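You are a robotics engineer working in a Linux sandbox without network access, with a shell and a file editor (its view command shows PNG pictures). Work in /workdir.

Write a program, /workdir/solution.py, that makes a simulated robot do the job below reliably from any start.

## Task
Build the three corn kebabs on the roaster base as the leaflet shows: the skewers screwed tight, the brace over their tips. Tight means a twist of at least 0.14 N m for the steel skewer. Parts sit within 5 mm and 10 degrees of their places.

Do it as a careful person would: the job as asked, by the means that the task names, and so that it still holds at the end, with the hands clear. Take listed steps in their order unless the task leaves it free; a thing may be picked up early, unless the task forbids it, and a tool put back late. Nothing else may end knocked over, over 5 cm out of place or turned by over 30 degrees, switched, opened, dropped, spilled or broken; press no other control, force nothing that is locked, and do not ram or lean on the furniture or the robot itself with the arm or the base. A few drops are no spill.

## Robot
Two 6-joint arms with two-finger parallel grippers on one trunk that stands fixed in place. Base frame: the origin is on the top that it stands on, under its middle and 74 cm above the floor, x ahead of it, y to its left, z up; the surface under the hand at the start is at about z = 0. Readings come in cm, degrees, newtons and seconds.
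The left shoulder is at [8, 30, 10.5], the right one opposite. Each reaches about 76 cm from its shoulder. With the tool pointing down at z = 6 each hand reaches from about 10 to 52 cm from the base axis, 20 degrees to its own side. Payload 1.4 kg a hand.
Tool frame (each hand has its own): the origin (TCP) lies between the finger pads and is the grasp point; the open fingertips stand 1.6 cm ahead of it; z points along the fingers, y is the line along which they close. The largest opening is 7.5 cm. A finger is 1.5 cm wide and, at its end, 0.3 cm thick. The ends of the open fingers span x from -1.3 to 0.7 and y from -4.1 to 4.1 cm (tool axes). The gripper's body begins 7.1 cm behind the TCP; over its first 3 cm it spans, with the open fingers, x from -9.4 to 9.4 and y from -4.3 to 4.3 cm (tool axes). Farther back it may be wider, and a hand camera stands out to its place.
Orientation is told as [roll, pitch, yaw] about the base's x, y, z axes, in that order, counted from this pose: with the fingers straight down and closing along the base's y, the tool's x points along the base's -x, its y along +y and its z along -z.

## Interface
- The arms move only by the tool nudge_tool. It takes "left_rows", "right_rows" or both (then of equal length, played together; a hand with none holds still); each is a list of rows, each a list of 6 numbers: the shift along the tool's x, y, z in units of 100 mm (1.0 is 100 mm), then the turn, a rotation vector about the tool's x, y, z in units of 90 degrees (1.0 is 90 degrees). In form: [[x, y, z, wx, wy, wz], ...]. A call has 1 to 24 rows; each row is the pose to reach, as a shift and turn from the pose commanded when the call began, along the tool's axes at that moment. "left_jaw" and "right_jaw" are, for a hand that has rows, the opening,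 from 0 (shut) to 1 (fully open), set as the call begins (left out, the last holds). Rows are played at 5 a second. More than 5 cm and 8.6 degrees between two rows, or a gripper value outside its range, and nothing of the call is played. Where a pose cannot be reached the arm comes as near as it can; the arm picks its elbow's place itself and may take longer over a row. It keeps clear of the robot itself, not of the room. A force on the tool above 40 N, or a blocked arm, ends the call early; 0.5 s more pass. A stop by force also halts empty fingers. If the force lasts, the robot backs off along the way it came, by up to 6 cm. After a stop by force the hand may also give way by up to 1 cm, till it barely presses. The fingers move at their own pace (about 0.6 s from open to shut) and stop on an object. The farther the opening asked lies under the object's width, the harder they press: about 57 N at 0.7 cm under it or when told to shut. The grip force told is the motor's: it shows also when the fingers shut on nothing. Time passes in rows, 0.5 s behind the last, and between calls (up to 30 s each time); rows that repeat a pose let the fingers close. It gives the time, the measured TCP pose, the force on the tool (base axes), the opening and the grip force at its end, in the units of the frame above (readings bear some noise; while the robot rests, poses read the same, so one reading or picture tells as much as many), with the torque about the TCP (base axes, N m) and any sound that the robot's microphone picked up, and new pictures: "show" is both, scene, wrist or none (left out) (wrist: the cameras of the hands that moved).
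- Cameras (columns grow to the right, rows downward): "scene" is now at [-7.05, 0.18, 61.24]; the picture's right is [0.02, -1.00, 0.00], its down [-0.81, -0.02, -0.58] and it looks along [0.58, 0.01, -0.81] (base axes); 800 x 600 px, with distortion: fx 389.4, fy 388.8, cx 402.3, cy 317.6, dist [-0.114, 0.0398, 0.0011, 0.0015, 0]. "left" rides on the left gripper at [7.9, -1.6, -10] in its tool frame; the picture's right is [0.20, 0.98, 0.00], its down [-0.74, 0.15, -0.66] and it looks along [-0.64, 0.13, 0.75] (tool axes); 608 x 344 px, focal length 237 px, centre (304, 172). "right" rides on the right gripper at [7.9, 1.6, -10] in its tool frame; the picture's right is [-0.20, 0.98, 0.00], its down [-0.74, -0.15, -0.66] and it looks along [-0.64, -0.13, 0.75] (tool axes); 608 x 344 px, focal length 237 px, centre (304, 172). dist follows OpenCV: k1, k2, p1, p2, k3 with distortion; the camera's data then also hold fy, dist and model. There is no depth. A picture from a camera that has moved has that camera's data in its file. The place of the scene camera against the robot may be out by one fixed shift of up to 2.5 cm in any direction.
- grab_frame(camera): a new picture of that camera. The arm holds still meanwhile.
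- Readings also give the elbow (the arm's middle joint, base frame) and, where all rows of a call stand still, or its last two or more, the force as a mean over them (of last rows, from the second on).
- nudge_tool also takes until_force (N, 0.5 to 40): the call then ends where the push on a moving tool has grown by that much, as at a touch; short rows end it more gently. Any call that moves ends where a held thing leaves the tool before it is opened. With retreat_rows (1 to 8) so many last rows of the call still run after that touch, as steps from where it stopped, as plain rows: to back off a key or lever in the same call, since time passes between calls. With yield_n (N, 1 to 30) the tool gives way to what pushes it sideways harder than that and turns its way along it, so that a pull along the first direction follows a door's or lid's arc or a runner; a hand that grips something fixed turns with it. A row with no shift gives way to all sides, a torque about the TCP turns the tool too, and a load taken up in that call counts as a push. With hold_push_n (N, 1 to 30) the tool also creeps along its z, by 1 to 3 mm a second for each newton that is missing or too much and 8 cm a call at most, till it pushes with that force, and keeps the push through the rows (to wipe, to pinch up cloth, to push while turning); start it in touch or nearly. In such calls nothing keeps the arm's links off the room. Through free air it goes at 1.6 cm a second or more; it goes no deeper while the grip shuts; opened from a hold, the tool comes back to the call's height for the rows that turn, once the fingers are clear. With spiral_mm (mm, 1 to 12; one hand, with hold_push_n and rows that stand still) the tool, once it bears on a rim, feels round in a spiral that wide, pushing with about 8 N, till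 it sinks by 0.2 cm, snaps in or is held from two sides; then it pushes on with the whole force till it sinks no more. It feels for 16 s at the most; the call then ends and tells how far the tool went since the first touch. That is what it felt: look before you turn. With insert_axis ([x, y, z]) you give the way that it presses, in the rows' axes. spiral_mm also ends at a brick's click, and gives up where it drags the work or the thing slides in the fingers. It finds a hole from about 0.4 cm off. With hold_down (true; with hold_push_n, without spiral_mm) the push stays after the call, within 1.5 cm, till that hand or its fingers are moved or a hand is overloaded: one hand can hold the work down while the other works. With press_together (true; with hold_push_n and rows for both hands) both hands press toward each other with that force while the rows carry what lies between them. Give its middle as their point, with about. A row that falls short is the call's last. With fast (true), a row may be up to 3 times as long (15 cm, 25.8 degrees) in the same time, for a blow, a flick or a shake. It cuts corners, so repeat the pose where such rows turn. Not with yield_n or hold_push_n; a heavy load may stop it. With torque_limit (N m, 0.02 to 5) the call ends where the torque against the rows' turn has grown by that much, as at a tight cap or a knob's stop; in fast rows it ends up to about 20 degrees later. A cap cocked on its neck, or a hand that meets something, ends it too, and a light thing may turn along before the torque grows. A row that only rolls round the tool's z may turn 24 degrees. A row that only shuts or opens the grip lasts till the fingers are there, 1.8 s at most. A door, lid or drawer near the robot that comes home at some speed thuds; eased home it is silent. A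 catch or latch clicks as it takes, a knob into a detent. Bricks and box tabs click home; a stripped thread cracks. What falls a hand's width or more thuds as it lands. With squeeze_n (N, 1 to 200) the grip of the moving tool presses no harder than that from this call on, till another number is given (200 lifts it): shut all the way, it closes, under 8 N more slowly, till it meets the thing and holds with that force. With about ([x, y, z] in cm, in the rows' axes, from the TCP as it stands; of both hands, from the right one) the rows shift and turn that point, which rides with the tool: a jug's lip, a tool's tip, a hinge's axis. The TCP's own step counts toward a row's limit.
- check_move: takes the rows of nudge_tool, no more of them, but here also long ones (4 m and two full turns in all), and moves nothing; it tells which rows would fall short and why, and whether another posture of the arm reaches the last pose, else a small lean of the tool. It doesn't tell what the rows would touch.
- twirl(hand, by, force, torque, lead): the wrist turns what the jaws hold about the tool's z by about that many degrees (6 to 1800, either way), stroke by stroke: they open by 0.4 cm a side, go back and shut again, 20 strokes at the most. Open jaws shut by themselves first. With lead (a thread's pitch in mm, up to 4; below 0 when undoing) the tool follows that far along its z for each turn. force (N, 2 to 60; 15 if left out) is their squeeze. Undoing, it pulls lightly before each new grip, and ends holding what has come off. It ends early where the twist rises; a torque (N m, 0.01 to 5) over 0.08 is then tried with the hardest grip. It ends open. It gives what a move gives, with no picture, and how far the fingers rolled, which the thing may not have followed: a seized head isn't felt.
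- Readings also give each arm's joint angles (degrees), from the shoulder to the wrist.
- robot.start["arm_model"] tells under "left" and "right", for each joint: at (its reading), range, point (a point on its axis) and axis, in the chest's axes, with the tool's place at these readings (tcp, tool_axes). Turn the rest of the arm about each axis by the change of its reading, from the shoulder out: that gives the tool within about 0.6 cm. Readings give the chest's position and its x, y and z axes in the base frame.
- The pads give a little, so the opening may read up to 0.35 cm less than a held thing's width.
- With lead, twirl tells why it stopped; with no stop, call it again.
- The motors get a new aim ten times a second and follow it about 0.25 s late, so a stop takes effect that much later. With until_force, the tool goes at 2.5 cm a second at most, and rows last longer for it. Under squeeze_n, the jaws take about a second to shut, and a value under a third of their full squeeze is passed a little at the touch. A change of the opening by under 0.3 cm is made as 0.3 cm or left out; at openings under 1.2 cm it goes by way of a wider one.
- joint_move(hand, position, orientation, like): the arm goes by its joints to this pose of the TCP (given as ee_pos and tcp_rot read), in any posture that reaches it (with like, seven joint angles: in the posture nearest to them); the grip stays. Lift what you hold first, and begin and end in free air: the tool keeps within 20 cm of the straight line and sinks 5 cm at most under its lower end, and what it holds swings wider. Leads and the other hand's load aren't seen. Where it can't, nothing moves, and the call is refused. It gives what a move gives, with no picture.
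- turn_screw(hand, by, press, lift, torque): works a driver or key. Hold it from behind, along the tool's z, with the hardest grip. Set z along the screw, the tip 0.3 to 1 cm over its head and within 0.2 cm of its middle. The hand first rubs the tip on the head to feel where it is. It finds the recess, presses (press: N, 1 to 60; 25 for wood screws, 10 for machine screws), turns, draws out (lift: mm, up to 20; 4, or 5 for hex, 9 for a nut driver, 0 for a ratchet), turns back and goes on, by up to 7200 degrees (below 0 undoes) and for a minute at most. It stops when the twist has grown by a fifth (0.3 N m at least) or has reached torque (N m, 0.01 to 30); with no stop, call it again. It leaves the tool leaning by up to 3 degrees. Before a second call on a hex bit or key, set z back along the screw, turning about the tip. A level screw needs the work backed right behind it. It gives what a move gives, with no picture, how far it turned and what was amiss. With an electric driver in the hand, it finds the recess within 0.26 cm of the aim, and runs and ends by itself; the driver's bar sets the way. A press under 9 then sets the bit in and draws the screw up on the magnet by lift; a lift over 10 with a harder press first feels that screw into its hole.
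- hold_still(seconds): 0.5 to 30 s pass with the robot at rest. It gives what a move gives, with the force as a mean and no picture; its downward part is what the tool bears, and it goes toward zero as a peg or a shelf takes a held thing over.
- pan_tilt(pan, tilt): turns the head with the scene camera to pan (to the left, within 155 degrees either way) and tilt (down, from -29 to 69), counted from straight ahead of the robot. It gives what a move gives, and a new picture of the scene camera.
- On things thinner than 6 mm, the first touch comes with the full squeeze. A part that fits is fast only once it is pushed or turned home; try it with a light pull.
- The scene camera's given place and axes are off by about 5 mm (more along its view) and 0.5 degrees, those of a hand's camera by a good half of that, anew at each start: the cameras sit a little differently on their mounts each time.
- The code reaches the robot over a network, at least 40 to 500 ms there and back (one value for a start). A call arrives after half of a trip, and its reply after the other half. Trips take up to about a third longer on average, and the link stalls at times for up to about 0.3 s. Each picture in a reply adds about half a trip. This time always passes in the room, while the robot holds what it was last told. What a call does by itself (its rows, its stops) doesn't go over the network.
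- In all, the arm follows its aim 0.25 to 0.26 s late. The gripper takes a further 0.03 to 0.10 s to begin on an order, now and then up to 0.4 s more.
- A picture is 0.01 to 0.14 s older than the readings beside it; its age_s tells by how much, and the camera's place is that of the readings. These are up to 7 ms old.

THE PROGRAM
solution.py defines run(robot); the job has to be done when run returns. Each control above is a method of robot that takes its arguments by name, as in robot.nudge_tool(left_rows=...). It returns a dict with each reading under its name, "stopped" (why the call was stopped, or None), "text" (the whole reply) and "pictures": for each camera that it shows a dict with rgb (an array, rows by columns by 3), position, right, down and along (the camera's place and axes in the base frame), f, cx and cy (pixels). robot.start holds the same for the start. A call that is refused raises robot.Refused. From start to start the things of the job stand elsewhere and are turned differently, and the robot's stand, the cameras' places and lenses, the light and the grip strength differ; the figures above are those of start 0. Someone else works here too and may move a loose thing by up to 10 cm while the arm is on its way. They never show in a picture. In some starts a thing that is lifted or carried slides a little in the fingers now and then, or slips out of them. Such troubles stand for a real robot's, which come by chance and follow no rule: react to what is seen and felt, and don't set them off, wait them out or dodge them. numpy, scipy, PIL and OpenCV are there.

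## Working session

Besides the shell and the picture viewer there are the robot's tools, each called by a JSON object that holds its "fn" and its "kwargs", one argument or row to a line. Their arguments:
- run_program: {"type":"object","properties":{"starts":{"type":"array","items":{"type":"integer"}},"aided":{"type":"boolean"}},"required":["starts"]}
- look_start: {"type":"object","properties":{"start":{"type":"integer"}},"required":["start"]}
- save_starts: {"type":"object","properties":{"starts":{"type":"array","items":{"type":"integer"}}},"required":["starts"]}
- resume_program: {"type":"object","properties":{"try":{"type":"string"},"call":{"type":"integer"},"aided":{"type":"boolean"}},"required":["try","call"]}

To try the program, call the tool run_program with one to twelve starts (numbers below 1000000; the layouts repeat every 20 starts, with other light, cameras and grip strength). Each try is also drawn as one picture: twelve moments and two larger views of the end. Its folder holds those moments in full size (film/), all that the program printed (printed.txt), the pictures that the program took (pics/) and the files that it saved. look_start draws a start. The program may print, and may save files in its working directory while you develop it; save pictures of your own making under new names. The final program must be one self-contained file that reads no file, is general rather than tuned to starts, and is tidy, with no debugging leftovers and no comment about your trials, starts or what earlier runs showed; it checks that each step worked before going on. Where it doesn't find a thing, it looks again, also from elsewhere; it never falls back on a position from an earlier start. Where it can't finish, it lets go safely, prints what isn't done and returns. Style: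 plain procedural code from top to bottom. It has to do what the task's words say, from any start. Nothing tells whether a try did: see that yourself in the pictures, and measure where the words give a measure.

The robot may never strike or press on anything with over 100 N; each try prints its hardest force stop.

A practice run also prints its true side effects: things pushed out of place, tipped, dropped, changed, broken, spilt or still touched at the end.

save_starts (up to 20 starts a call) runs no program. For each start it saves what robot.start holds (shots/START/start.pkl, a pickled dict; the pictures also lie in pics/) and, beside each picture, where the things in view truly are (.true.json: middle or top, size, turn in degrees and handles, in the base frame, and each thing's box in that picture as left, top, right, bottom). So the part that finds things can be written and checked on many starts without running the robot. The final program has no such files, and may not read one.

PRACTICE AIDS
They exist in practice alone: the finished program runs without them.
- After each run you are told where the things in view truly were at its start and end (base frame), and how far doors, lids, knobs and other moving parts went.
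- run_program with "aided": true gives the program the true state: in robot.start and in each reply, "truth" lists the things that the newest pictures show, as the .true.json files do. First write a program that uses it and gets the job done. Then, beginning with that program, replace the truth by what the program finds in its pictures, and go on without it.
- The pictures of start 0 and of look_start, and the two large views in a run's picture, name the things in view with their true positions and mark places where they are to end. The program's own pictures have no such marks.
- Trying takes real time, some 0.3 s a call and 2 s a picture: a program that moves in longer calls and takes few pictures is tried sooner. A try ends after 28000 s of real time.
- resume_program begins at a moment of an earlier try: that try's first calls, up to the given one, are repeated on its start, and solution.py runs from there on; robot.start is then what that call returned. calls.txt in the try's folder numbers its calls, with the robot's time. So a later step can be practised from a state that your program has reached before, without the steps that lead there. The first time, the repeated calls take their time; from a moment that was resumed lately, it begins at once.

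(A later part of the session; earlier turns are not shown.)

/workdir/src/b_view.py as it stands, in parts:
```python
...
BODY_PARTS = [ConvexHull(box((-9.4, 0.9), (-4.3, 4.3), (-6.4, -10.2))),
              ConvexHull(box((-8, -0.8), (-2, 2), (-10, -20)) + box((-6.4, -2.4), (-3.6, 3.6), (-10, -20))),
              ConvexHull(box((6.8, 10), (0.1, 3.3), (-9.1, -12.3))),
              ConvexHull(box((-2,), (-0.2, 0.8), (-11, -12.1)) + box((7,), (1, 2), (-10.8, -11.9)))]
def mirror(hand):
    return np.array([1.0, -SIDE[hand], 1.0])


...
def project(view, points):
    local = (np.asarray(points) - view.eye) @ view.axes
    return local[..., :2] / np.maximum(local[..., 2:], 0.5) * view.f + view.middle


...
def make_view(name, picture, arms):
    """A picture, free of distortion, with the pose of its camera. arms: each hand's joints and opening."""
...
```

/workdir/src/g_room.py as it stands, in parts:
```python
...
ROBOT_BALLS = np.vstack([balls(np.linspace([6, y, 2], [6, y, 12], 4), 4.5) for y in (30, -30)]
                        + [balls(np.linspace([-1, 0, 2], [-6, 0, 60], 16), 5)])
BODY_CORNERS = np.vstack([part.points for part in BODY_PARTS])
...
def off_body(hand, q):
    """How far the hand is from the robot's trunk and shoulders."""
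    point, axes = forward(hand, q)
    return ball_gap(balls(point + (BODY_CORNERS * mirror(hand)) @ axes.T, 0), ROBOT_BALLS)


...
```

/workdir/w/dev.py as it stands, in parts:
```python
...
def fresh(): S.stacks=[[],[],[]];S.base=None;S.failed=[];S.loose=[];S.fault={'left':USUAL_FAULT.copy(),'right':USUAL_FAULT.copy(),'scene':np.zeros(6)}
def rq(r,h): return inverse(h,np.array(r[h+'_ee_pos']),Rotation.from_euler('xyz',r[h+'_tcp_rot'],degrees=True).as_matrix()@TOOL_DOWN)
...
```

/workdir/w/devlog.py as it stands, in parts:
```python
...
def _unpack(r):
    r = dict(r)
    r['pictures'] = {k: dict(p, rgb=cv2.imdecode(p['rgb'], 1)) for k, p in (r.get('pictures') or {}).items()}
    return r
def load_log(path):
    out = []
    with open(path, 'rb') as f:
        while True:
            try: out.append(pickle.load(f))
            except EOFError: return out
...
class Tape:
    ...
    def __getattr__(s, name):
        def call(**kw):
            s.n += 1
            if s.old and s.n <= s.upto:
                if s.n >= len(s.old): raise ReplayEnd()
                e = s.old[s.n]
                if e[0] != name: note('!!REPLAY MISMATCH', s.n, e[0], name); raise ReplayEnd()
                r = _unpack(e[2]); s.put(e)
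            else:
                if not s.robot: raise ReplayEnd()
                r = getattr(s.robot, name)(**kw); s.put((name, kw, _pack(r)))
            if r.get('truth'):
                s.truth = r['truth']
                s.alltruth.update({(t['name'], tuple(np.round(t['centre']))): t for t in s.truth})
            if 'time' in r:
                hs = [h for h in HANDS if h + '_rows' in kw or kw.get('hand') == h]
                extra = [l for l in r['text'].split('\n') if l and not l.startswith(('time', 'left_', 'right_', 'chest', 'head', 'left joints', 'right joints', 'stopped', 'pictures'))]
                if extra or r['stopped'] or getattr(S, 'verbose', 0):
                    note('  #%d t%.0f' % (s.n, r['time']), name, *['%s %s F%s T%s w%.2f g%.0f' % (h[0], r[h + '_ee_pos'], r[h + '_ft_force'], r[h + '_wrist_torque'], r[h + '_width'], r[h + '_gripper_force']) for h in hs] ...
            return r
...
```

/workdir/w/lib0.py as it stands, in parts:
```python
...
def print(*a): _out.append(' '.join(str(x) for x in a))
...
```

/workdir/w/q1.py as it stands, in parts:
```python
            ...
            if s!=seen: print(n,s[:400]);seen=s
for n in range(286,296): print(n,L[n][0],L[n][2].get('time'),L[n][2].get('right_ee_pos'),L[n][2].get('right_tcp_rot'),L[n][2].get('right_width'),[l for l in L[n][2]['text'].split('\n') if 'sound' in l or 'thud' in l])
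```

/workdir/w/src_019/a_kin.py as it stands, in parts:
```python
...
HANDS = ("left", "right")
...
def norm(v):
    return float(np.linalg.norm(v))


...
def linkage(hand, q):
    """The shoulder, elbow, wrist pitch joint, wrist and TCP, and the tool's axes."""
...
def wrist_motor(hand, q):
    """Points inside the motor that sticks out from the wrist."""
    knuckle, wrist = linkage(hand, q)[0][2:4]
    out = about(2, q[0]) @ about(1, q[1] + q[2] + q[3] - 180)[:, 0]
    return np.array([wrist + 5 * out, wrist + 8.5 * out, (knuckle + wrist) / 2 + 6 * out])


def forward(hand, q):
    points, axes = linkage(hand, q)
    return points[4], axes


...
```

```bash
cd /workdir && sed -i "s/'stopped', 'pictures'))\]/'stopped', 'pictures', 'stops so far'))]/" w/devlog.py && grep -c "stops so far" w/devlog.py; cat w/dev.py; cat w/rp.py; cat src/a_kin.py | sed -n 1,147p
```

```text
1
import pickle,glob,sys,time
for f in sorted(glob.glob('/workdir/src/[a-y]_*.py')): exec(compile(open(f).read(),f,'exec'))
np.set_printoptions(precision=2,suppress=True,linewidth=200)
note=print
def fresh(): S.stacks=[[],[],[]];S.base=None;S.failed=[];S.loose=[];S.fault={'left':USUAL_FAULT.copy(),'right':USUAL_FAULT.copy(),'scene':np.zeros(6)}
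def rq(r,h): return inverse(h,np.array(r[h+'_ee_pos']),Rotation.from_euler('xyz',r[h+'_tcp_rot'],degrees=True).as_matrix()@TOOL_DOWN)
def overlay(v,curves,size=300,pad=1.3,gam=0.7,txt=''):
    U=project(v,np.vstack(curves));u=(U.min(0)+U.max(0))/2;s=size/((U.max(0)-U.min(0)).max()*pad)
    M=np.array([[s,0,size/2-u[0]*s],[0,s,size/2-u[1]*s]])
    im=cv2.warpAffine(v.image[...,::-1],M,(size,size),flags=cv2.INTER_CUBIC);im=((im/255.)**gam*255).astype(np.uint8)
    for p in (U-u)*s+size/2: cv2.circle(im,(int(round(p[0])),int(round(p[1]))),1,(255,0,255),-1)
    cv2.putText(im,txt,(2,12),0,.45,(255,0,0),1)
    return im
def sheet(ims,cols=6,out='/workdir/w/o.png'):
    ims=list(ims)
    while len(ims)%cols: ims.append(ims[0]*0)
    cv2.imwrite(out,np.vstack([np.hstack(ims[i:i+cols]) for i in range(0,len(ims),cols)]))
exec(open('/workdir/w/devlog.py').read().split('_run = run')[0].replace('def note(','def note2('))
def dataset(k,cal=True):
    """views of the survey of start k, truth"""
    d=sorted(glob.glob('/workdir/runs/01[012]_start%d'%k))[0];L=load_log(d+'/log.pkl');fresh();V=[];T=[];last=L[0][2]
    for name,kw,r in L[1:]:
        if 'time' in r: last=r
        for t in r.get('truth') or []:
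            if not any(t['name']==u['name'] and norm(np.array(t['centre'])-u['centre'])<1 for u in T): T.append(t)
        for h,p in _unpack(r)['pictures'].items():
            V.append(make_view(h,p,{g:(rq(last,g),last[g+'_width']) for g in HANDS}))
    if cal:
        S.fault,S.spots,poses=pickle.load(open('/workdir/w/cal/%d.pkl'%k,'rb'))
        for v,p in zip(V,poses): place_view(v);v.eye,v.axes,v.f=p
    return V,T
STARTS=[0,1,2]+list(range(4,20))

def crop(v,p,r,size=100):
    u=project(v,p);s=size/(2*r*v.f/((p-v.eye)@v.axes[:,2]))
    return cv2.warpAffine(v.image[...,::-1],np.array([[s,0,size/2-u[0]*s],[0,s,size/2-u[1]*s]]),(size,size),flags=cv2.INTER_CUBIC)
# exec'd helper: replay(RUN, upto, code, hook) runs the run's own solution offline; returns its namespace
import glob,sys,os
def replay(name,upto=10**6,code=None,hook=None):
    d=glob.glob('/workdir/runs/'+name)[0]
    src=open(code or d+'/solution.py').read()
    ns={};exec(compile(src,'solution.py','exec'),ns)
    if hook: hook(ns)
    cwd=os.getcwd();os.chdir(d)
    ns['REPLAY']=(d+'/log.pkl',upto);ns['run'](None);os.chdir(cwd);return ns
"""Builds the three corn kebabs: skewers screwed on, four layers of rounds, the brace on top.

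Lengths are in cm, angles in degrees, forces in N. A pose is (point, 3x3 matrix of axes).
"""
import re
from itertools import cycle, islice, product
from types import SimpleNamespace

import cv2
import numpy as np
from scipy import sparse
from scipy.sparse.csgraph import connected_components, dijkstra
from scipy.sparse.linalg import spsolve
from scipy.spatial import ConvexHull, KDTree
from scipy.spatial.distance import cdist
from scipy.spatial.transform import Rotation

HANDS = ("left", "right")
SIDE = {"left": 1, "right": -1}
UP = np.array([0.0, 0.0, 1.0])
TOOL_DOWN = np.diag([-1.0, 1.0, -1.0])
JOINT_LOW = np.array([-148.0, -88, 2, -88, -88, -118])
JOINT_HIGH = np.array([148.0, 118, 175, 88, 88, 118])
FULL_OPEN = 7.5

S = SimpleNamespace()  # what the program knows about the robot and the table


# ---------------------------------------------------------------- geometry and kinematics

def unit(v):
    return v / np.maximum(np.linalg.norm(v, axis=-1, keepdims=True), 1e-9)


def norm(v):
    return float(np.linalg.norm(v))


def turn(vector):
    """The matrix of a rotation vector."""
    return Rotation.from_rotvec(vector, degrees=True).as_matrix()


def turn_of(matrix):
    return Rotation.from_matrix(matrix).as_rotvec(degrees=True)


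def about(axis, angle):
    """The turn about the base's x (0), y (1) or z (2)."""
    c, s = np.cos(np.radians(angle)), np.sin(np.radians(angle))
    i, j = (axis + 1) % 3, (axis + 2) % 3
    m = np.eye(3)
    m[i, i], m[i, j], m[j, i], m[j, j] = c, -s, s, c
    return m


def heading(angle):
    return np.array([np.cos(np.radians(angle)), np.sin(np.radians(angle)), 0.0])


def bearing(v):
    return float(np.degrees(np.arctan2(v[1], v[0])))


def wrap(angle, period=360):
    return (angle + period / 2) % period - period / 2


def tool_axes(yaw, pitch, roll=0.0):
    """The fingers point down, swung by pitch toward the heading yaw; the camera trails."""
    return about(2, yaw) @ about(1, -pitch) @ about(0, roll) @ TOOL_DOWN


def shoulder(hand):
    return np.array([6.0, 30.0 * SIDE[hand], 10.5])


def linkage(hand, q):
    """The shoulder, elbow, wrist pitch joint, wrist and TCP, and the tool's axes."""
    swing = about(2, q[0])
    first = shoulder(hand) + 2 * swing[:, 0]
    elbow = first + swing @ about(1, q[1]) @ [0, 0, 26.4]
    knuckle = elbow + swing @ about(1, q[1] + q[2] - 90) @ [24.5, 0, 6]
    axes = swing @ about(1, q[1] + q[2] + q[3] - 180)
    wrist = knuckle - 7.4 * axes[:, 2]
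    axes = axes @ about(0, q[4]) @ about(2, q[5]) @ TOOL_DOWN
    return np.array([first, elbow, knuckle, wrist, wrist + axes @ [4.4, 0, 16.63]]), axes


def wrist_motor(hand, q):
    """Points inside the motor that sticks out from the wrist."""
    knuckle, wrist = linkage(hand, q)[0][2:4]
    out = about(2, q[0]) @ about(1, q[1] + q[2] + q[3] - 180)[:, 0]
    return np.array([wrist + 5 * out, wrist + 8.5 * out, (knuckle + wrist) / 2 + 6 * out])


def forward(hand, q):
    points, axes = linkage(hand, q)
    return points[4], axes


def inverse(hand, point, axes):
    """The six joint angles for a pose; beyond reach the elbow's angle is out of its range."""
    wrist = point - axes @ [4.4, 0, 16.63] - shoulder(hand)
    swing = bearing(wrist)
    z = about(2, -swing) @ axes[:, 2]
    pitch, side = np.arctan2(-z[0], -z[2]), np.degrees(np.arcsin(np.clip(z[1], -1, 1)))
    rest = (about(2, swing) @ about(1, np.degrees(pitch)) @ about(0, side) @ TOOL_DOWN).T @ axes
    out, high = norm(wrist[:2]) - 2 + 7.4 * np.sin(pitch), wrist[2] + 7.4 * np.cos(pitch)
    upper, fore, crook = 26.4, np.hypot(24.5, 6), np.arctan2(6, 24.5)
    cosine = (out ** 2 + high ** 2 - upper ** 2 - fore ** 2) / (2 * upper * fore)
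    bend = np.arccos(np.clip(cosine, -1, 1))
    lift = np.arctan2(out, high) - np.arctan2(fore * np.sin(bend), upper + fore * np.cos(bend))
    lift, elbow, pitch = np.degrees([lift, bend + crook, pitch])
    return np.array([swing, lift, elbow if cosine < 0.97 else -90.0, pitch + 180 - lift - elbow,
                     side, -bearing(rest[:, 0])])


def joint_error(hand, q, fault):
    """How far the joints truly lie from their readings: fixed offsets, and sag under the weight."""
    points, axes = linkage(hand, q)
    middles = np.vstack([(points[:3] + points[1:4]) / 2, points[3] + 6 * axes[:, 2]])
    weights = np.array([13.0, 10, 4.5, 11])
    load = [weights[j:] @ (middles[j:] - points[j]) @ heading(q[0]) / 100 for j in range(3)]
    load += [weights[3] * 0.06 * (axes[:, 2] @ heading(q[0] + 90)) * -1]
    return fault[:6] + np.r_[0, fault[6:10] * load, 0]


def true_pose(hand, q, fault=None):
    """Where the tool truly is at the joint readings q."""
    fault = S.fault[hand] if fault is None else fault
    point, axes = forward(hand, q + joint_error(hand, q, fault))
    tilt = turn(fault[13:16])
    return shoulder(hand) + fault[10:13] + tilt @ (point - shoulder(hand)), tilt @ axes


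def joints_for(hand, point, axes, fault=None):
    """The joint readings at which the tool truly has this pose."""
    fault = S.fault[hand] if fault is None else fault
    tilt = turn(fault[13:16]).T
    q = inverse(hand, shoulder(hand) + tilt @ (point - shoulder(hand) - fault[10:13]), tilt @ axes)
    return q - joint_error(hand, q, fault)


def joint_room(q):
    return float(min((q - JOINT_LOW).min(), (JOINT_HIGH - q).min()))
```

```bash
cd /workdir && grep -v -E "stops so far: [0-9]+(, the hardest at [0-9]+ N)?$" runs/019_start25/out.txt | grep -B8 -A8 -m1 TROUBLE | cut -c1-330
```

```text
    stroke 2.52 True 5 [ 0.06  0.15 -0.23] [ 1.6 -1.4  0.9]
take skewer right [ 43.93 -34.26   1.3   -0.1   -0.03   0.  ] pitch 44 n 282 t 544.8
    sight skewer n 284 [-0.15 -0.02 -0.    0.71 -0.15  0.  ] share 0.65 0.0 true-est [ 0.15  0.   -0.05]
    width 0.42
    held skewer n 288 slip [-0.   -0.    0.02  0.04  2.74 -0.01] share 0.841 [0.84 0.84 0.8  0.8  0.81] at [ 43.55 -34.32   1.32   3.31  -0.7   -0.02] true-est [ 0.06  0.1  -0.06]
    held skewer n 290 slip [ 0.   -0.    0.02 -0.    2.38 -0.  ] share 0.875 [0.87 0.87 0.86 0.87 0.87] at [ 43.27 -34.28   3.95   3.95  -0.69   0.02] true-est [-0.04  0.06 -0.18]
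mount skewer 2 [36.79 -4.68  2.28] low 1.298 n 290
  #292 t560 nudge_tool r [38.38, -8.3, 10.41] F[2.3, 1.0, 0.4] T[-0.04, 0.06, -0.05] w0.00 g46 stopped in row 6 (right hand): the held thing left the tool; the commanded pose is now the measured one
TROUBLE the right hand was stopped on its way: stopped in row 6 (right hand): the held thing left the tool; the commanded pose is now the measured one n 292 t 559.7
    base [ 0.04  0.06  0.    0.    0.   -0.38] 0.649 0.664
stock skewer [-0.    0.06 -0.11 -0.2  -0.19  0.  ] 0.478 [39.96 -0.55  0.03  0.    0.   -7.54]
    loose [('brace', array([ 46.69,  38.73,   1.15,   0.14,   0.13, -44.48])), ('corn', array([34.9 , 42.57, -0.12,  0.  ,  0.  ,  0.  ])), ('corn', array([35.05, 27.37,  1.18,  0.  ,  0.  ,  0.  ])), ('corn', array([ 23.97,  29.63,   1.1 , -31.05,  -0.07,   0.  ])), ('corn', array([ 23.79,  36.37,   1.08, -31.36,   0.17,   0.  
TROUBLE no skewer is found within reach n 359 t 649.2
    base [-0.13  0.02  0.    0.    0.    0.07] 0.594 0.612
stock skewer [ 0.05  0.06 -0.19 -0.27 -0.39  0.  ] 0.471 [39.96 -0.55  0.03  0.    0.   -7.54]
    loose [('brace', array([  46.72,   38.73,    1.1 ,   -0.09,   -0.1 , -164.3 ])), ('corn', array([34.92, 42.54, -0.16,  0.  ,  0.  ,  0.  ])), ('corn', array([ 23.7 ,  36.21,   1.25, -31.12,   0.05,   0.  ])), ('corn', array([42.92, 21.89,  1.04,  0.  ,  0.  ,  0.  ])), ('corn', array([ 23.84,  29.26,   1.42, -31.48,   7.72, 
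TROUBLE no skewer is found within reach n 421 t 750.8
```

```bash
cd /workdir && cat > w/t44.py <<'E'
exec(open('w/dev.py').read());fresh()
L=load_log('runs/021_start12/log.pkl')
for n in list(range(88,99))+[109,110,111]:
    r=L[n][2]
    if 'time' in r:
        q=rq(r,'right');p,a=forward('right',q)
        C=p+(BODY_CORNERS*mirror('right'))@a.T
        d=cdist(C,ROBOT_BALLS[:,:3])-ROBOT_BALLS[:,3];i,j=np.unravel_index(d.argmin(),d.shape)
        print(n,L[n][0],p,r['right_tcp_rot'],round(off_body('right',q),1),C[i],ROBOT_BALLS[j],q, wrist_motor('right',q)[1],linkage('right',q)[0][2:4].ravel())
    else: print(n,L[n][0],r.get('text','')[:100].replace('\n',' '))
E
python3 w/t44.py
```

```text
88 grab_frame taken
89 nudge_tool [23.81 -5.42  9.39] [-14.8, -77.2, 68.7] 6.9 [ 13.89 -22.13  14.57] [  6.  -30.   12.    4.5] [ 55.59 -37.21 171.19 -31.61  -2.     2.88] [ 15.54 -16.07  25.55] [ 10.43 -23.54  18.83  14.51 -17.58  17.24]
90 nudge_tool [23.72 -5.34  9.15] [-16.8, -77.8, 71.4] 6.8 [ 10.69 -19.93  13.86] [  6.  -30.   12.    4.5] [ 55.42 -36.18 172.29 -34.44  -1.16   3.34] [ 15.47 -16.26  25.14] [ 10.38 -23.64  18.31  14.5  -17.67  16.81]
91 nudge_tool [22.33 -6.16  5.79] [-6.8, -70.4, 63.3] 6.0 [ 10.25 -20.48  13.13] [  6.  -30.   12.    4.5] [ 55.83 -35.06 173.   -28.48   0.24   2.5 ] [ 15.83 -15.51  23.49] [ 10.33 -23.63  17.94  14.24 -17.85  15.47]
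92 nudge_tool [19.71 -9.29  4.12] [-1.3, -60.9, 59.3] 3.8 [  8.9  -22.69  14.52] [  6.  -30.   12.    4.5] [ 55.44 -48.77 171.62  -3.74   2.07   1.88] [ 15.41 -16.34  23.48] [  9.39 -25.07  19.65  13.06 -19.75  16.05]
93 grab_frame taken
94 check_move every row is in reach
95 check_move every row is in reach
96 nudge_tool [ 21.37 -11.01   2.92] [3.9, -56.0, 45.8] 4.2 [ 10.9  -22.83   1.5 ] [  6.  -30.    2.    4.5] [ 50.58 -44.41 170.01  -1.69  -0.06  -2.67] [ 17.32 -16.23  22.9 ] [ 10.41 -24.64  19.97  14.31 -19.9   15.85]
97 nudge_tool [ 21.28 -10.9    3.04] [4.1, -56.6, 46.3] 4.2 [ 10.96 -22.83   1.45] [  6.  -30.    2.    4.5] [ 50.54 -45.02 170.3   -1.97   0.56  -2.33] [ 17.21 -16.38  22.95] [ 10.32 -24.76  19.91  14.25 -19.98  15.84]
98 nudge_tool [ 21.68 -11.37   3.11] [2.8, -56.7, 45.2] 4.1 [ 12.39 -24.94  14.69] [  6.  -30.   12.    4.5] [ 50.51 -45.76 170.31  -1.28  -1.64  -2.91] [ 17.14 -16.48  23.01] [ 10.24 -24.85  19.97  14.18 -20.08  15.91]
109 nudge_tool [ 22.4  -12.61   1.98] [6.5, -52.7, 36.6] 3.8 [ 10.49 -23.06   1.44] [  6.  -30.    2.    4.5] [ 46.59 -42.33 169.61  -0.25  -1.47  -6.04] [ 18.63 -16.65  22.28] [ 11.05 -24.66  19.95  15.11 -20.37  15.49]
110 nudge_tool [ 22.38 -12.61   1.97] [6.4, -52.7, 36.7] 3.8 [ 10.48 -23.07   1.43] [  6.  -30.    2.    4.5] [ 46.7  -42.36 169.64  -0.23  -1.57  -6.04] [ 18.6  -16.63  22.27] [ 11.03 -24.66  19.94  15.09 -20.36  15.48]
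111 nudge_tool [ 22.87 -12.93   2.42] [5.7, -53.9, 35.3] 3.9 [ 10.63 -22.97   1.56] [  6.  -30.    2.    4.5] [ 46.44 -43.75 169.63   0.08  -3.32  -6.55] [ 18.47 -16.89  22.6 ] [ 10.9  -24.85  20.07  15.03 -20.51  15.73]
```

View /workdir/runs/021_start12/film.png

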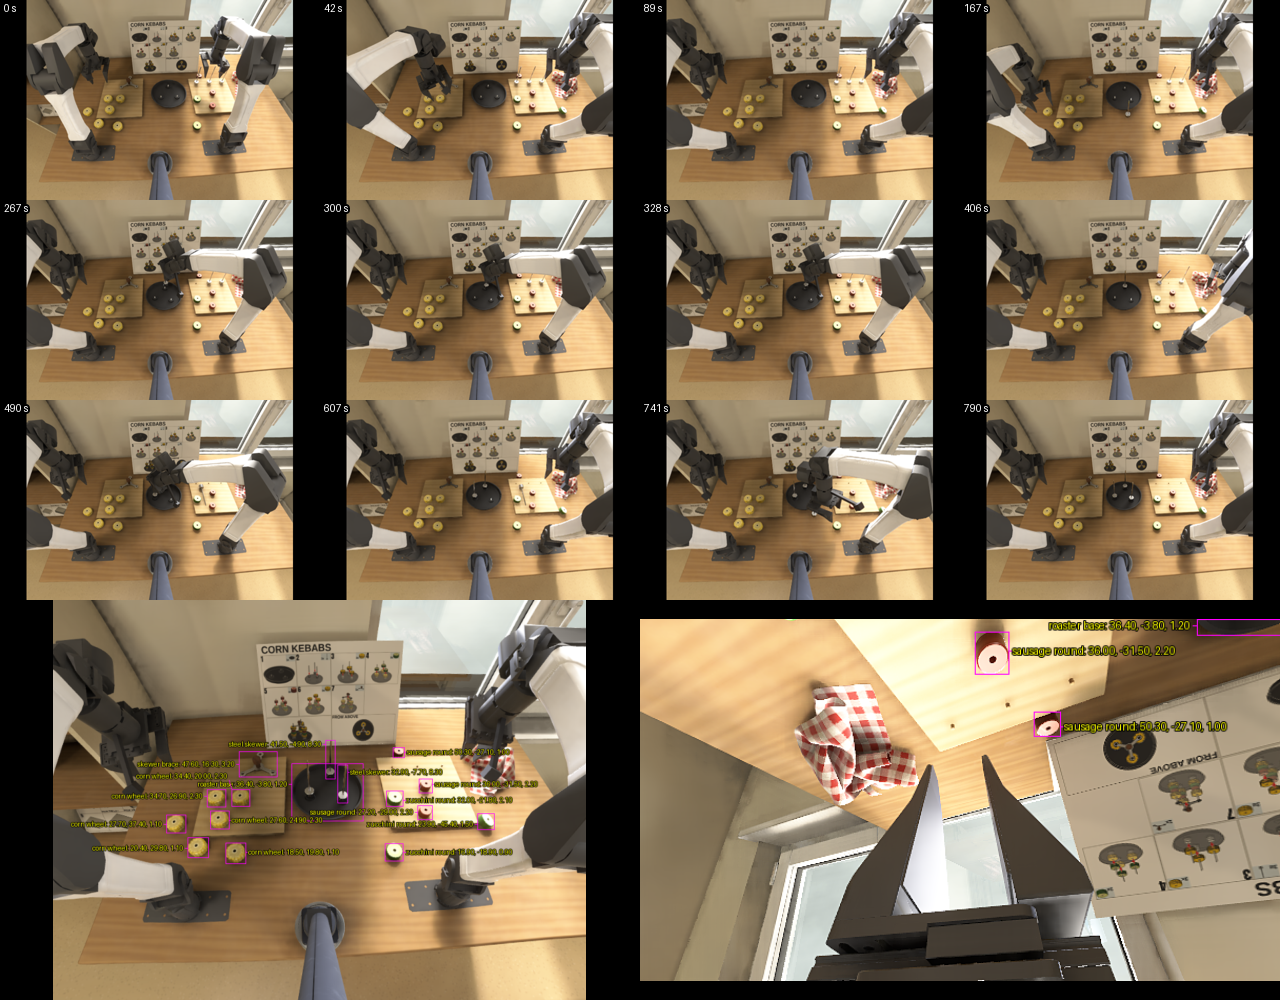

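```bash
cd /workdir && cat src/b_view.py | sed -n 1,234p
```

```text
# ---------------------------------------------------------------- pictures, and fitting shapes to them

# The right hand's camera and the straight edges of its open gripper, in tool axes.
# The left hand is the mirror image. The first five edges ride with the finger at -y.
CAMERA_EYE = np.array([7.86, 1.63, -10.01])
CAMERA_AXES = turn([-29.499, -36.244, 96.816])
GRIPPER_EDGES = np.array([
    [0.88, -3.90, 0.82, 0.86, -4.32, -1.43], [0.88, -4.41, -1.78, 0.88, -5.74, -4.90],
    [0.84, -5.88, -5.32, 0.84, -5.88, -6.94], [-0.59, -3.72, 1.12, -4.19, -3.72, -3.77],
    [0.78, -2.62, -6.51, 0.77, -0.68, -6.51], [0.85, 3.92, 0.72, 0.86, 4.29, -1.35],
    [0.84, 4.45, -1.83, 0.88, 5.98, -5.56], [0.84, 6.05, -5.75, 0.86, 6.03, -6.31],
    [-1.02, 3.71, 1.51, -4.97, 3.77, -5.07], [-0.06, 0.24, -7.12, -0.05, 2.78, -7.12]]).reshape(-1, 2, 3)


def box(xs, ys, zs):
    return [[x, y, z] for x in xs for y in ys for z in zs]


# The convex parts of that hand; a finger is given as when it is shut.
FINGER_WAIST = box((-3.6, 0.9), (0, 1.15), (-2.6,))
FINGER_PARTS = [ConvexHull(box((-1.0, 0.9), (0, 0.3), (1.6,)) + FINGER_WAIST),
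                ConvexHull(FINGER_WAIST + box((-9.4, 0.9), (0, 2.3), (-5.5, -7.1)))]
BODY_PARTS = [ConvexHull(box((-9.4, 0.9), (-4.3, 4.3), (-6.4, -10.2))),
              ConvexHull(box((-8, -0.8), (-2, 2), (-10, -20)) + box((-6.4, -2.4), (-3.6, 3.6), (-10, -20))),
              ConvexHull(box((6.8, 10), (0.1, 3.3), (-9.1, -12.3))),
              ConvexHull(box((-2,), (-0.2, 0.8), (-11, -12.1)) + box((7,), (1, 2), (-10.8, -11.9)))]


def mirror(hand):
    return np.array([1.0, -SIDE[hand], 1.0])


def camera_on_tool(hand, mount):
    flip = mirror(hand)
    return CAMERA_EYE * flip + mount[:3], turn(mount[3:6]) @ (flip[:, None] * CAMERA_AXES * [flip[1], 1, 1])


def project(view, points):
    local = (np.asarray(points) - view.eye) @ view.axes
    return local[..., :2] / np.maximum(local[..., 2:], 0.5) * view.f + view.middle


def rays(view, pixels):
    flat = (np.asarray(pixels, float) - view.middle) / view.f
    return unit(np.concatenate([flat, np.ones_like(flat[..., :1])], -1) @ view.axes.T)


def at_height(view, pixels, height):
    ray = rays(view, pixels)
    return view.eye + ray * (height - view.eye[2]) / np.minimum(ray[..., 2:], -1e-3)


def sample(image, pixels):
    """The image's values at an array of pixel places (zero outside)."""
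    row = pixels.astype(np.float32).reshape(1, -1, 2)
    values = [cv2.remap(image, row[:, k:k + 30000], None, cv2.INTER_LINEAR) for k in range(0, row.shape[1], 30000)]
    return np.concatenate(values, 1).reshape(pixels.shape[:-1] + image.shape[2:]).astype(np.float32)


def make_view(name, picture, arms):
    """A picture, free of distortion, with the pose of its camera. arms: each hand's joints and opening."""
    rgb, middle = picture["rgb"], np.array([picture["cx"], picture["cy"]]) - 0.5
    frame = np.ones(rgb.shape[:2], np.uint8)
    if picture.get("dist") is not None:
        lens = np.array([[picture["f"], 0, middle[0]], [0, picture["fy"], middle[1]], [0, 0, 1]])
        plain = np.array([[picture["f"], 0, middle[0]], [0, picture["f"], middle[1]], [0, 0, 1]])
        maps = cv2.initUndistortRectifyMap(lens, np.array(picture["dist"]), None, plain, rgb.shape[1::-1], cv2.CV_32FC1)
        rgb, frame = cv2.remap(rgb, *maps, cv2.INTER_CUBIC), cv2.remap(frame, *maps, cv2.INTER_NEAREST)
    left, _, right = np.linalg.svd(np.array([picture["right"], picture["down"], picture["along"]]).T)
    view = SimpleNamespace(name=name, image=cv2.GaussianBlur(rgb, (0, 0), 0.5), frame=frame, middle=middle, arms=arms,
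                           told=(np.array(picture["position"], float), left @ right, picture["f"]))
    place_view(view)
    return view


def variant(view, **changes):
    return SimpleNamespace(**{**vars(view), "free": view.free.copy(), "fields": {}, **changes})


def camera_pose(view, fault, slack=0.0):
    """The eye, axes and focal length of a view, given the faults of its arm or of the head."""
    eye, axes, f = view.told
    if view.name == "scene":
        return eye + fault[:3], turn(fault[3:6]) @ axes, f
    point, tool = true_pose(view.name, view.arms[view.name][0] + slack, fault)
    eye, axes = camera_on_tool(view.name, fault[16:22])
    return point + tool @ eye, tool @ axes, f * (1 + fault[22])


def hide(view, points):
    """Marks the part of a picture that these points span as covered."""
    cv2.fillConvexPoly(view.free, cv2.convexHull(np.round(project(view, points)).astype(np.int32)), 0)
    view.fields = {}


def place_view(view, slack=0.0):
    """Works out the camera's pose, and which part of its picture the robot does not cover."""
    view.eye, view.axes, view.f = camera_pose(view, S.fault[view.name], slack)
    view.free = view.frame.copy()
    for hand in HANDS if view.name == "scene" else [view.name]:
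        q, width = view.arms[hand]
        view.tool = true_pose(hand, q + slack)
        parts = [(part.points + [0, width / 2, 0]) * [1, side, 1] for part in FINGER_PARTS for side in (1, -1)]
        for part in parts + [part.points for part in BODY_PARTS[:4 if view.name == "scene" else 1]]:
            hide(view, view.tool[0] + (part * mirror(hand)) @ view.tool[1].T)
        if view.name == "scene":
            knots = np.vstack([shoulder(hand) * [1, 1, 0], linkage(hand, q)[0][:4], wrist_motor(hand, q)[1]])
            girth = unit(lattice((1, 1), (1, 1), (1, 1)))
            for ends, radius in zip(zip(knots, knots[1:]), (4.5, 4.2, 3.6, 3.6, 3.2)):
                hide(view, np.vstack([end + radius * girth for end in ends]))
    view.free = cv2.erode(view.free, np.ones((3, 3)))


def shows(view, points):
    """Whether the points lie in the part of the picture that is not covered."""
    points = np.reshape(points, (-1, 3))
    return (sample(view.free, project(view, points)) > 0.5) & ((points - view.eye) @ view.axes[:, 2] > 3)


def nearest_views(views, point, count=8):
    return sorted([view for view in views if shows(view, point)[0]], key=lambda v: norm(v.eye - point) / v.f)[:count]


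def rim(centre, axis, radius, eye, part="all", count=16):
    """Points on a circle: all of it, or the arc that is near to or far from the eye."""
    toward = eye - centre - axis * ((eye - centre) @ axis) + 1e-6
    first = unit(toward)
    limit = np.arccos(min(radius / norm(toward), 0.99))
    if part == "all":
        angles = np.linspace(-np.pi, np.pi, 2 * count, endpoint=False)
    elif part == "near":
        angles = np.linspace(-0.9, 0.9, count) * limit
    else:
        angles = np.pi + np.linspace(-0.95, 0.95, count) * (np.pi - limit)
    return centre + radius * (np.outer(np.cos(angles), first) + np.outer(np.sin(angles), np.cross(axis, first)))


def flanks(foot, axis, radius, low, high, eye, count=6):
    """The two straight outlines of a cylinder."""
    across = unit(np.cross(axis, eye - foot)) * radius
    line = foot + np.outer(np.linspace(low, high, count), axis)
    return [line + across, line - across]


def outline(view, shape, x):
    """The pixels of a shape's curves, their normals and where each curve ends."""
    curves = [project(view, curve) for curve in shape(x, view)]
    normals = [unit(np.gradient(curve, axis=0)[:, ::-1] * [1, -1]) for curve in curves]
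    return np.vstack(curves), np.vstack(normals), np.cumsum([len(curve) for curve in curves])


def nearest_edges(view, shape, x, span):
    """For each point of the outline, the edge of the picture across it, and that edge's weight."""
    pixels, normals, ends = outline(view, shape, x)
    steps = np.arange(-span - 1, span + 1.01, 0.5)
    places = pixels[:, None] + steps[:, None] * normals[:, None]
    profiles = sample(view.image, places)
    slopes = np.split(profiles[:, 2:] - profiles[:, :-2], ends[:-1])
    slopes = np.linalg.norm(np.vstack([cv2.blur(part, (1, 3), borderType=cv2.BORDER_REPLICATE) for part in slopes]), axis=2)
    peaks = (slopes[:, 1:-1] >= slopes[:, 2:]) & (slopes[:, 1:-1] >= slopes[:, :-2])
    best = (peaks * np.sqrt(slopes[:, 1:-1]) * np.exp(-0.5 * (steps[2:-2] / span) ** 2)).argmax(1)
    before, top, after = (slopes[np.arange(len(best)), best + k] for k in range(3))
    offsets = steps[best + 2] + 0.25 * np.clip((before - after) / (before - 2 * top + after - 1e-6), -2, 2)
    seen = sample(view.free, places).min(1) > 0.99
    return pixels + offsets[:, None] * normals, normals, seen * peaks.any(1) * np.clip((top - 3) / 12, 0, 1), seen


def fit(views, shape, start, spread, spans=(4, 3, 2, 1.5), prior=None):
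    """The parameters that lay a shape's curves on the pictures' edges, and the share that then lies on one."""
    x, spread = np.array(start, float), np.array(spread, float)
    prior = x.copy() if prior is None else prior
    loose = np.flatnonzero(spread)
    for span in spans:
        targets, normals, weights, seen = map(np.concatenate, zip(*[nearest_edges(v, shape, x, span) for v in views]))
        trials = np.vstack([x, x + 0.01 * np.diag(spread)[loose]])
        pixels = np.array([np.vstack([project(v, np.vstack(shape(trial, v))) for v in views]) for trial in trials])
        slope = ((pixels[1:] - pixels[0]) * normals).sum(2).T * 100
        gap = ((targets - pixels[0]) * normals).sum(1)
        step = np.zeros(len(loose))
        for _ in range(4):
            weighted = slope.T * weights / (1 + ((gap - slope @ step) * 3 / span) ** 2)
            step = np.linalg.solve(weighted @ slope + np.eye(len(loose)),
                                   weighted @ gap - (x - prior)[loose] / spread[loose])
        x[loose] += step * spread[loose]
    return x, float((weights * (abs(gap - slope @ step) < 0.8)).sum() / max(seen.sum(), 0.2 * len(seen)))


def edge_field(view, blur):
    """The direction of the edges near each pixel (as a doubled angle), of length 1000 at a clear edge."""
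    if blur not in view.fields:
        gx, gy = cv2.Sobel(view.image, cv2.CV_32F, 1, 0) / 8, cv2.Sobel(view.image, cv2.CV_32F, 0, 1) / 8
        xx, xy, yy = (gx * gx).sum(2), (gx * gy).sum(2), (gy * gy).sum(2)
        field = np.dstack([xx - yy, 2 * xy]) * (view.free / (xx + yy + 60))[..., None]
        view.fields = {blur: (cv2.GaussianBlur(field, (0, 0), blur) * 1000).astype(np.int16)}
    return view.fields[blur]


def along_edges(view, pixels, directions, blur):
    """From 1 where an edge runs in the given direction to -1 where one runs across it."""
    field, (u, v) = sample(edge_field(view, blur), pixels) / 1000, np.moveaxis(unit(directions), -1, 0)
    return field[..., 0] * (v * v - u * u) - field[..., 1] * 2 * u * v


def lie_along(views, points, tangents, blur):
    """How well each row of points, with its tangents, lies along the pictures' edges."""
    total = 0
    for view in views:
        pixels = project(view, points)
        total = total + along_edges(view, pixels, project(view, points + 0.05 * tangents) - pixels, blur).mean(-1)
    return total / max(len(views), 1)


def lattice(*ranges):
    """All combinations of offsets; a range is (reach, step), or 0 for none."""
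    axes = [np.arange(-r[0], r[0] + 1e-6, r[1]) if r else [0.0] for r in ranges]
    return np.stack(np.meshgrid(*axes, indexing="ij"), -1).reshape(-1, len(ranges))


def match(views, shape, x, offsets, blur=1.0):
    """How well the shape lies along edges at each of these small changes of its parameters."""
    x, used, total = np.array(x, float), np.flatnonzero(offsets.any(0)), 0
    for view in views:
        pixels, normals, _ = outline(view, shape, x)
        slope = [project(view, np.vstack(shape(x + 0.01 * np.eye(len(x))[k], view))) - pixels for k in used]
        places = pixels + np.tensordot(offsets[:, used], np.array(slope).reshape(len(used), len(pixels), 2) * 100, 1)
        total = total + along_edges(view, places, normals[:, ::-1] * [1, -1], blur).mean(1)
    return total / len(views)


def search(views, shape, x, offsets, blur=1.0):
    scores = np.concatenate([match(views, shape, x, part, blur) for part in np.array_split(offsets, len(offsets) // 3000 + 1)])
    return x + offsets[scores.argmax()], float(scores.max())
```

```bash
cd /workdir && python3 - <<'E'
import cv2
im=cv2.imread('shots/0/pics/000_scene.png') if __import__('os').path.exists('shots/0/pics/000_scene.png') else cv2.imread('start0/pics/000_scene.png')
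cv2.imwrite('w/o.png',cv2.resize(im[380:520,100:700],None,fx=2,fy=2,interpolation=cv2.INTER_CUBIC))
E
```

```text
(no output)
```

View /workdir/w/o.png

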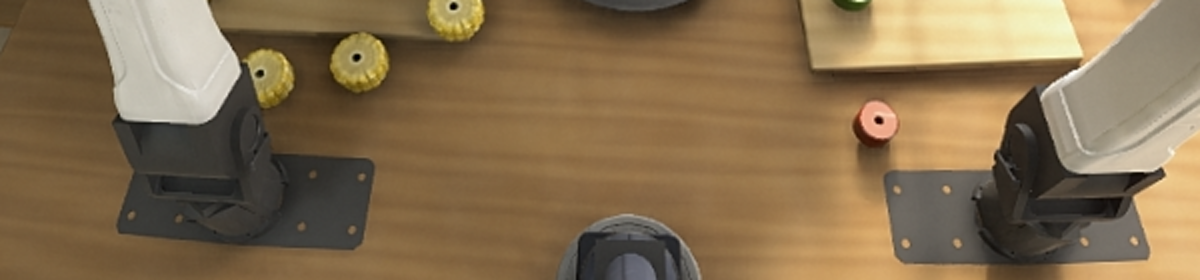

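```bash
cd /workdir && cat > w/t44.py <<'E'
exec(open('w/dev.py').read());fresh()
L=load_log('runs/021_start12/log.pkl')
r=_unpack(L[0][2]);v=make_view('scene',r['pictures']['scene'],{g:(rq(r,g),7.5) for g in HANDS})
cv2.imwrite('w/o.png',cv2.resize(v.image[380:540,480:720,::-1],None,fx=4,fy=4,interpolation=cv2.INTER_CUBIC))
for p in [(2.5,-20,0),(9.5,-20,0),(9.5,-40,0),(2.5,-40,0)]: print(p,(project(v,np.array(p,float))-[480,380])*4)
for n in [96,98,109,111]:
    r=L[n][2]
    q=rq(r,'right');p,a=forward('right',q)
    print(n,r['stopped'][-130:-40]);
    for B in BODY_PARTS[1:3]:
        C=p+(B.points*mirror('right'))@a.T; print('  ',C[np.argsort(np.linalg.norm(C[:,:2]-[6,-30],axis=1))[:4]].ravel())
E
python3 w/t44.py
```

```text
(2.5, -20, 0) [224.46 426.42]
(9.5, -20, 0) [181.25 228.89]
(9.5, -40, 0) [700.28 202.02]
(2.5, -40, 0) [777.5  395.86]
96 ed its limit at 58 N (the readings are from after the stop) (hand on the robot's body); th
   [ 12.63 -24.81  14.67   9.62 -22.19  14.82  14.46 -25.21  15.93   9.03 -20.5   16.2 ]
   [ 10.9  -22.83   1.5    8.49 -20.73   1.62  12.15 -21.55   4.15   9.74 -19.45   4.27]
98 ed its limit at 45 N (the readings are from after the stop) (hand on the robot's body); th
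   [ 12.39 -24.94  14.69   9.44 -22.24  14.8   14.19 -25.4   15.99   8.88 -20.54  16.18]
   [ 10.93 -22.91   1.5    8.57 -20.75   1.59  12.17 -21.66   4.17   9.81 -19.5    4.26]
109 ed its limit at 44 N (the readings are from after the stop) (hand on the robot's body); th
   [ 12.78 -25.05  14.52  10.12 -22.08  14.8   14.62 -25.66  15.68   9.83 -20.31  16.18]
   [ 10.49 -23.06   1.44   8.37 -20.68   1.66  12.05 -21.91   3.98  12.31 -21.26  -0.49]
111 ed its limit at 48 N (the readings are from after the stop) (hand on the robot's body); th
   [ 12.56 -25.1   14.68  10.   -22.04  14.91  14.35 -25.78  15.87   9.74 -20.27  16.3 ]
   [ 10.63 -22.97   1.56   8.58 -20.52   1.74  12.17 -21.88   4.14  12.55 -21.22  -0.32]
```

View /workdir/w/o.png

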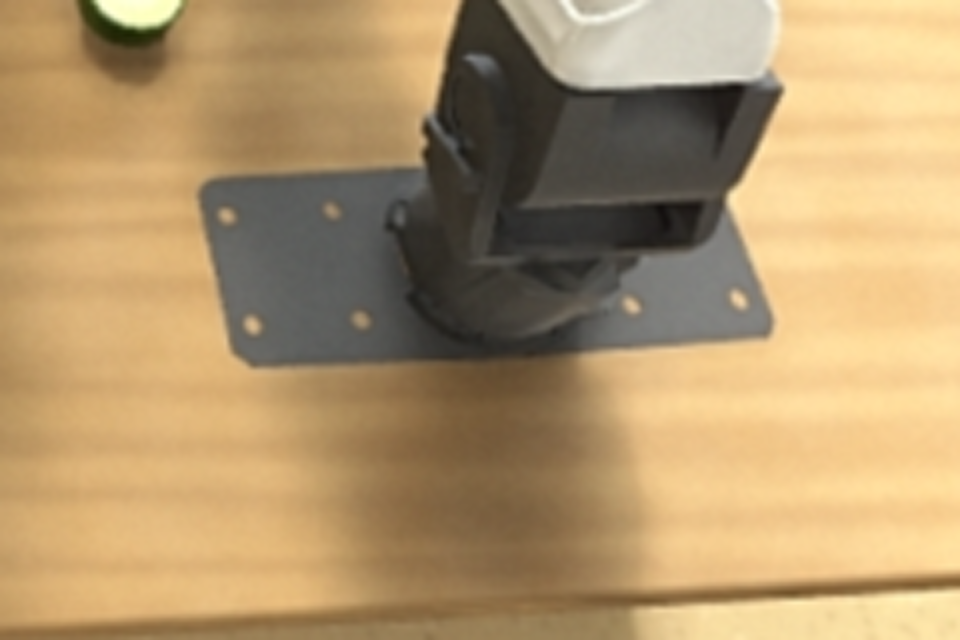

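```bash
cd /workdir && cat runs/019_start*/out.txt runs/021_start*/out.txt | grep "    held" | awk '{k=$2; for(i=1;i<=NF;i++) if($i=="share") s=$(i+1); print k, s}' | python3 -c "
import sys,numpy as np,collections
d=collections.defaultdict(list)
for l in sys.stdin: k,s=l.split(); d[k].append(float(s))
for k,v in d.items(): print(k,len(v),np.percentile(v,[0,1,5,25,50]).round(2))
"; grep "    held skewer" runs/019_start*/out.txt runs/021_start*/out.txt | awk '{for(i=1;i<=NF;i++) if($i=="share") s=$(i+1); if(s<0.5) print}' | cut -c1-260 | sed 's/runs.//; s/.out.txt: *held skewer//' | head -20
```

```text
skewer 444 [0.25 0.43 0.63 0.72 0.79]
corn 441 [0.48 0.51 0.55 0.62 0.67]
zucchini 178 [0.69 0.7  0.72 0.79 0.84]
sausage 184 [0.57 0.63 0.67 0.76 0.83]
brace 81 [0.56 0.56 0.59 0.64 0.82]
021_start1 n 92 slip [ 0.   -0.01  0.15  1.92 23.9  -0.88] share 0.355 [0.17 0.19 0.34 0.18 0.17] at [20.22  6.7   6.21  8.84 20.8  37.47] true-est [-0.74 -2.49 -5.64]
021_start1 n 634 slip [-0.   -0.05 -0.65  2.83 -5.21  0.89] share 0.249 [0.01 0.02 0.2  0.24 0.17] at [ 19.71  15.25   3.69   1.41   7.4  -22.81] true-est [ 1.52  1.58 -1.38]
021_start12 n 88 slip [ 0.    0.   -0.21 -0.05 25.46  0.03] share 0.325 [0.17 0.21 0.27 0.27 0.29] at [22.91 -7.25  5.33  8.77 16.63 43.34] true-est [-0.42 -1.18 -4.92]
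021_start7 n 189 slip [-0.   -0.04 -0.05 -0.98 -1.28 -0.14] share 0.407 [0.4  0.34 0.3  0.3  0.33] at [22.91 -5.78  4.34 -3.72 -1.65 55.17] true-est [-0.17 -0.73 -4.28]
021_start7 n 309 slip [-0.01 -0.12 -2.62 -0.79 10.11  0.1 ] share 0.416 [0.34 0.33 0.36 0.32 0.27] at [22.11 -7.12  1.66  3.38  7.09 65.52] true-est [-0.61 -0.82 -1.55]
021_start8 n 316 slip [-0.    0.04  0.88 -0.94 17.32  0.29] share 0.459 [0.17 0.22 0.4  0.13 0.19] at [22.26 -0.48  5.74  4.72 12.7  71.58] true-est [11.69  4.1  -4.  ]
```

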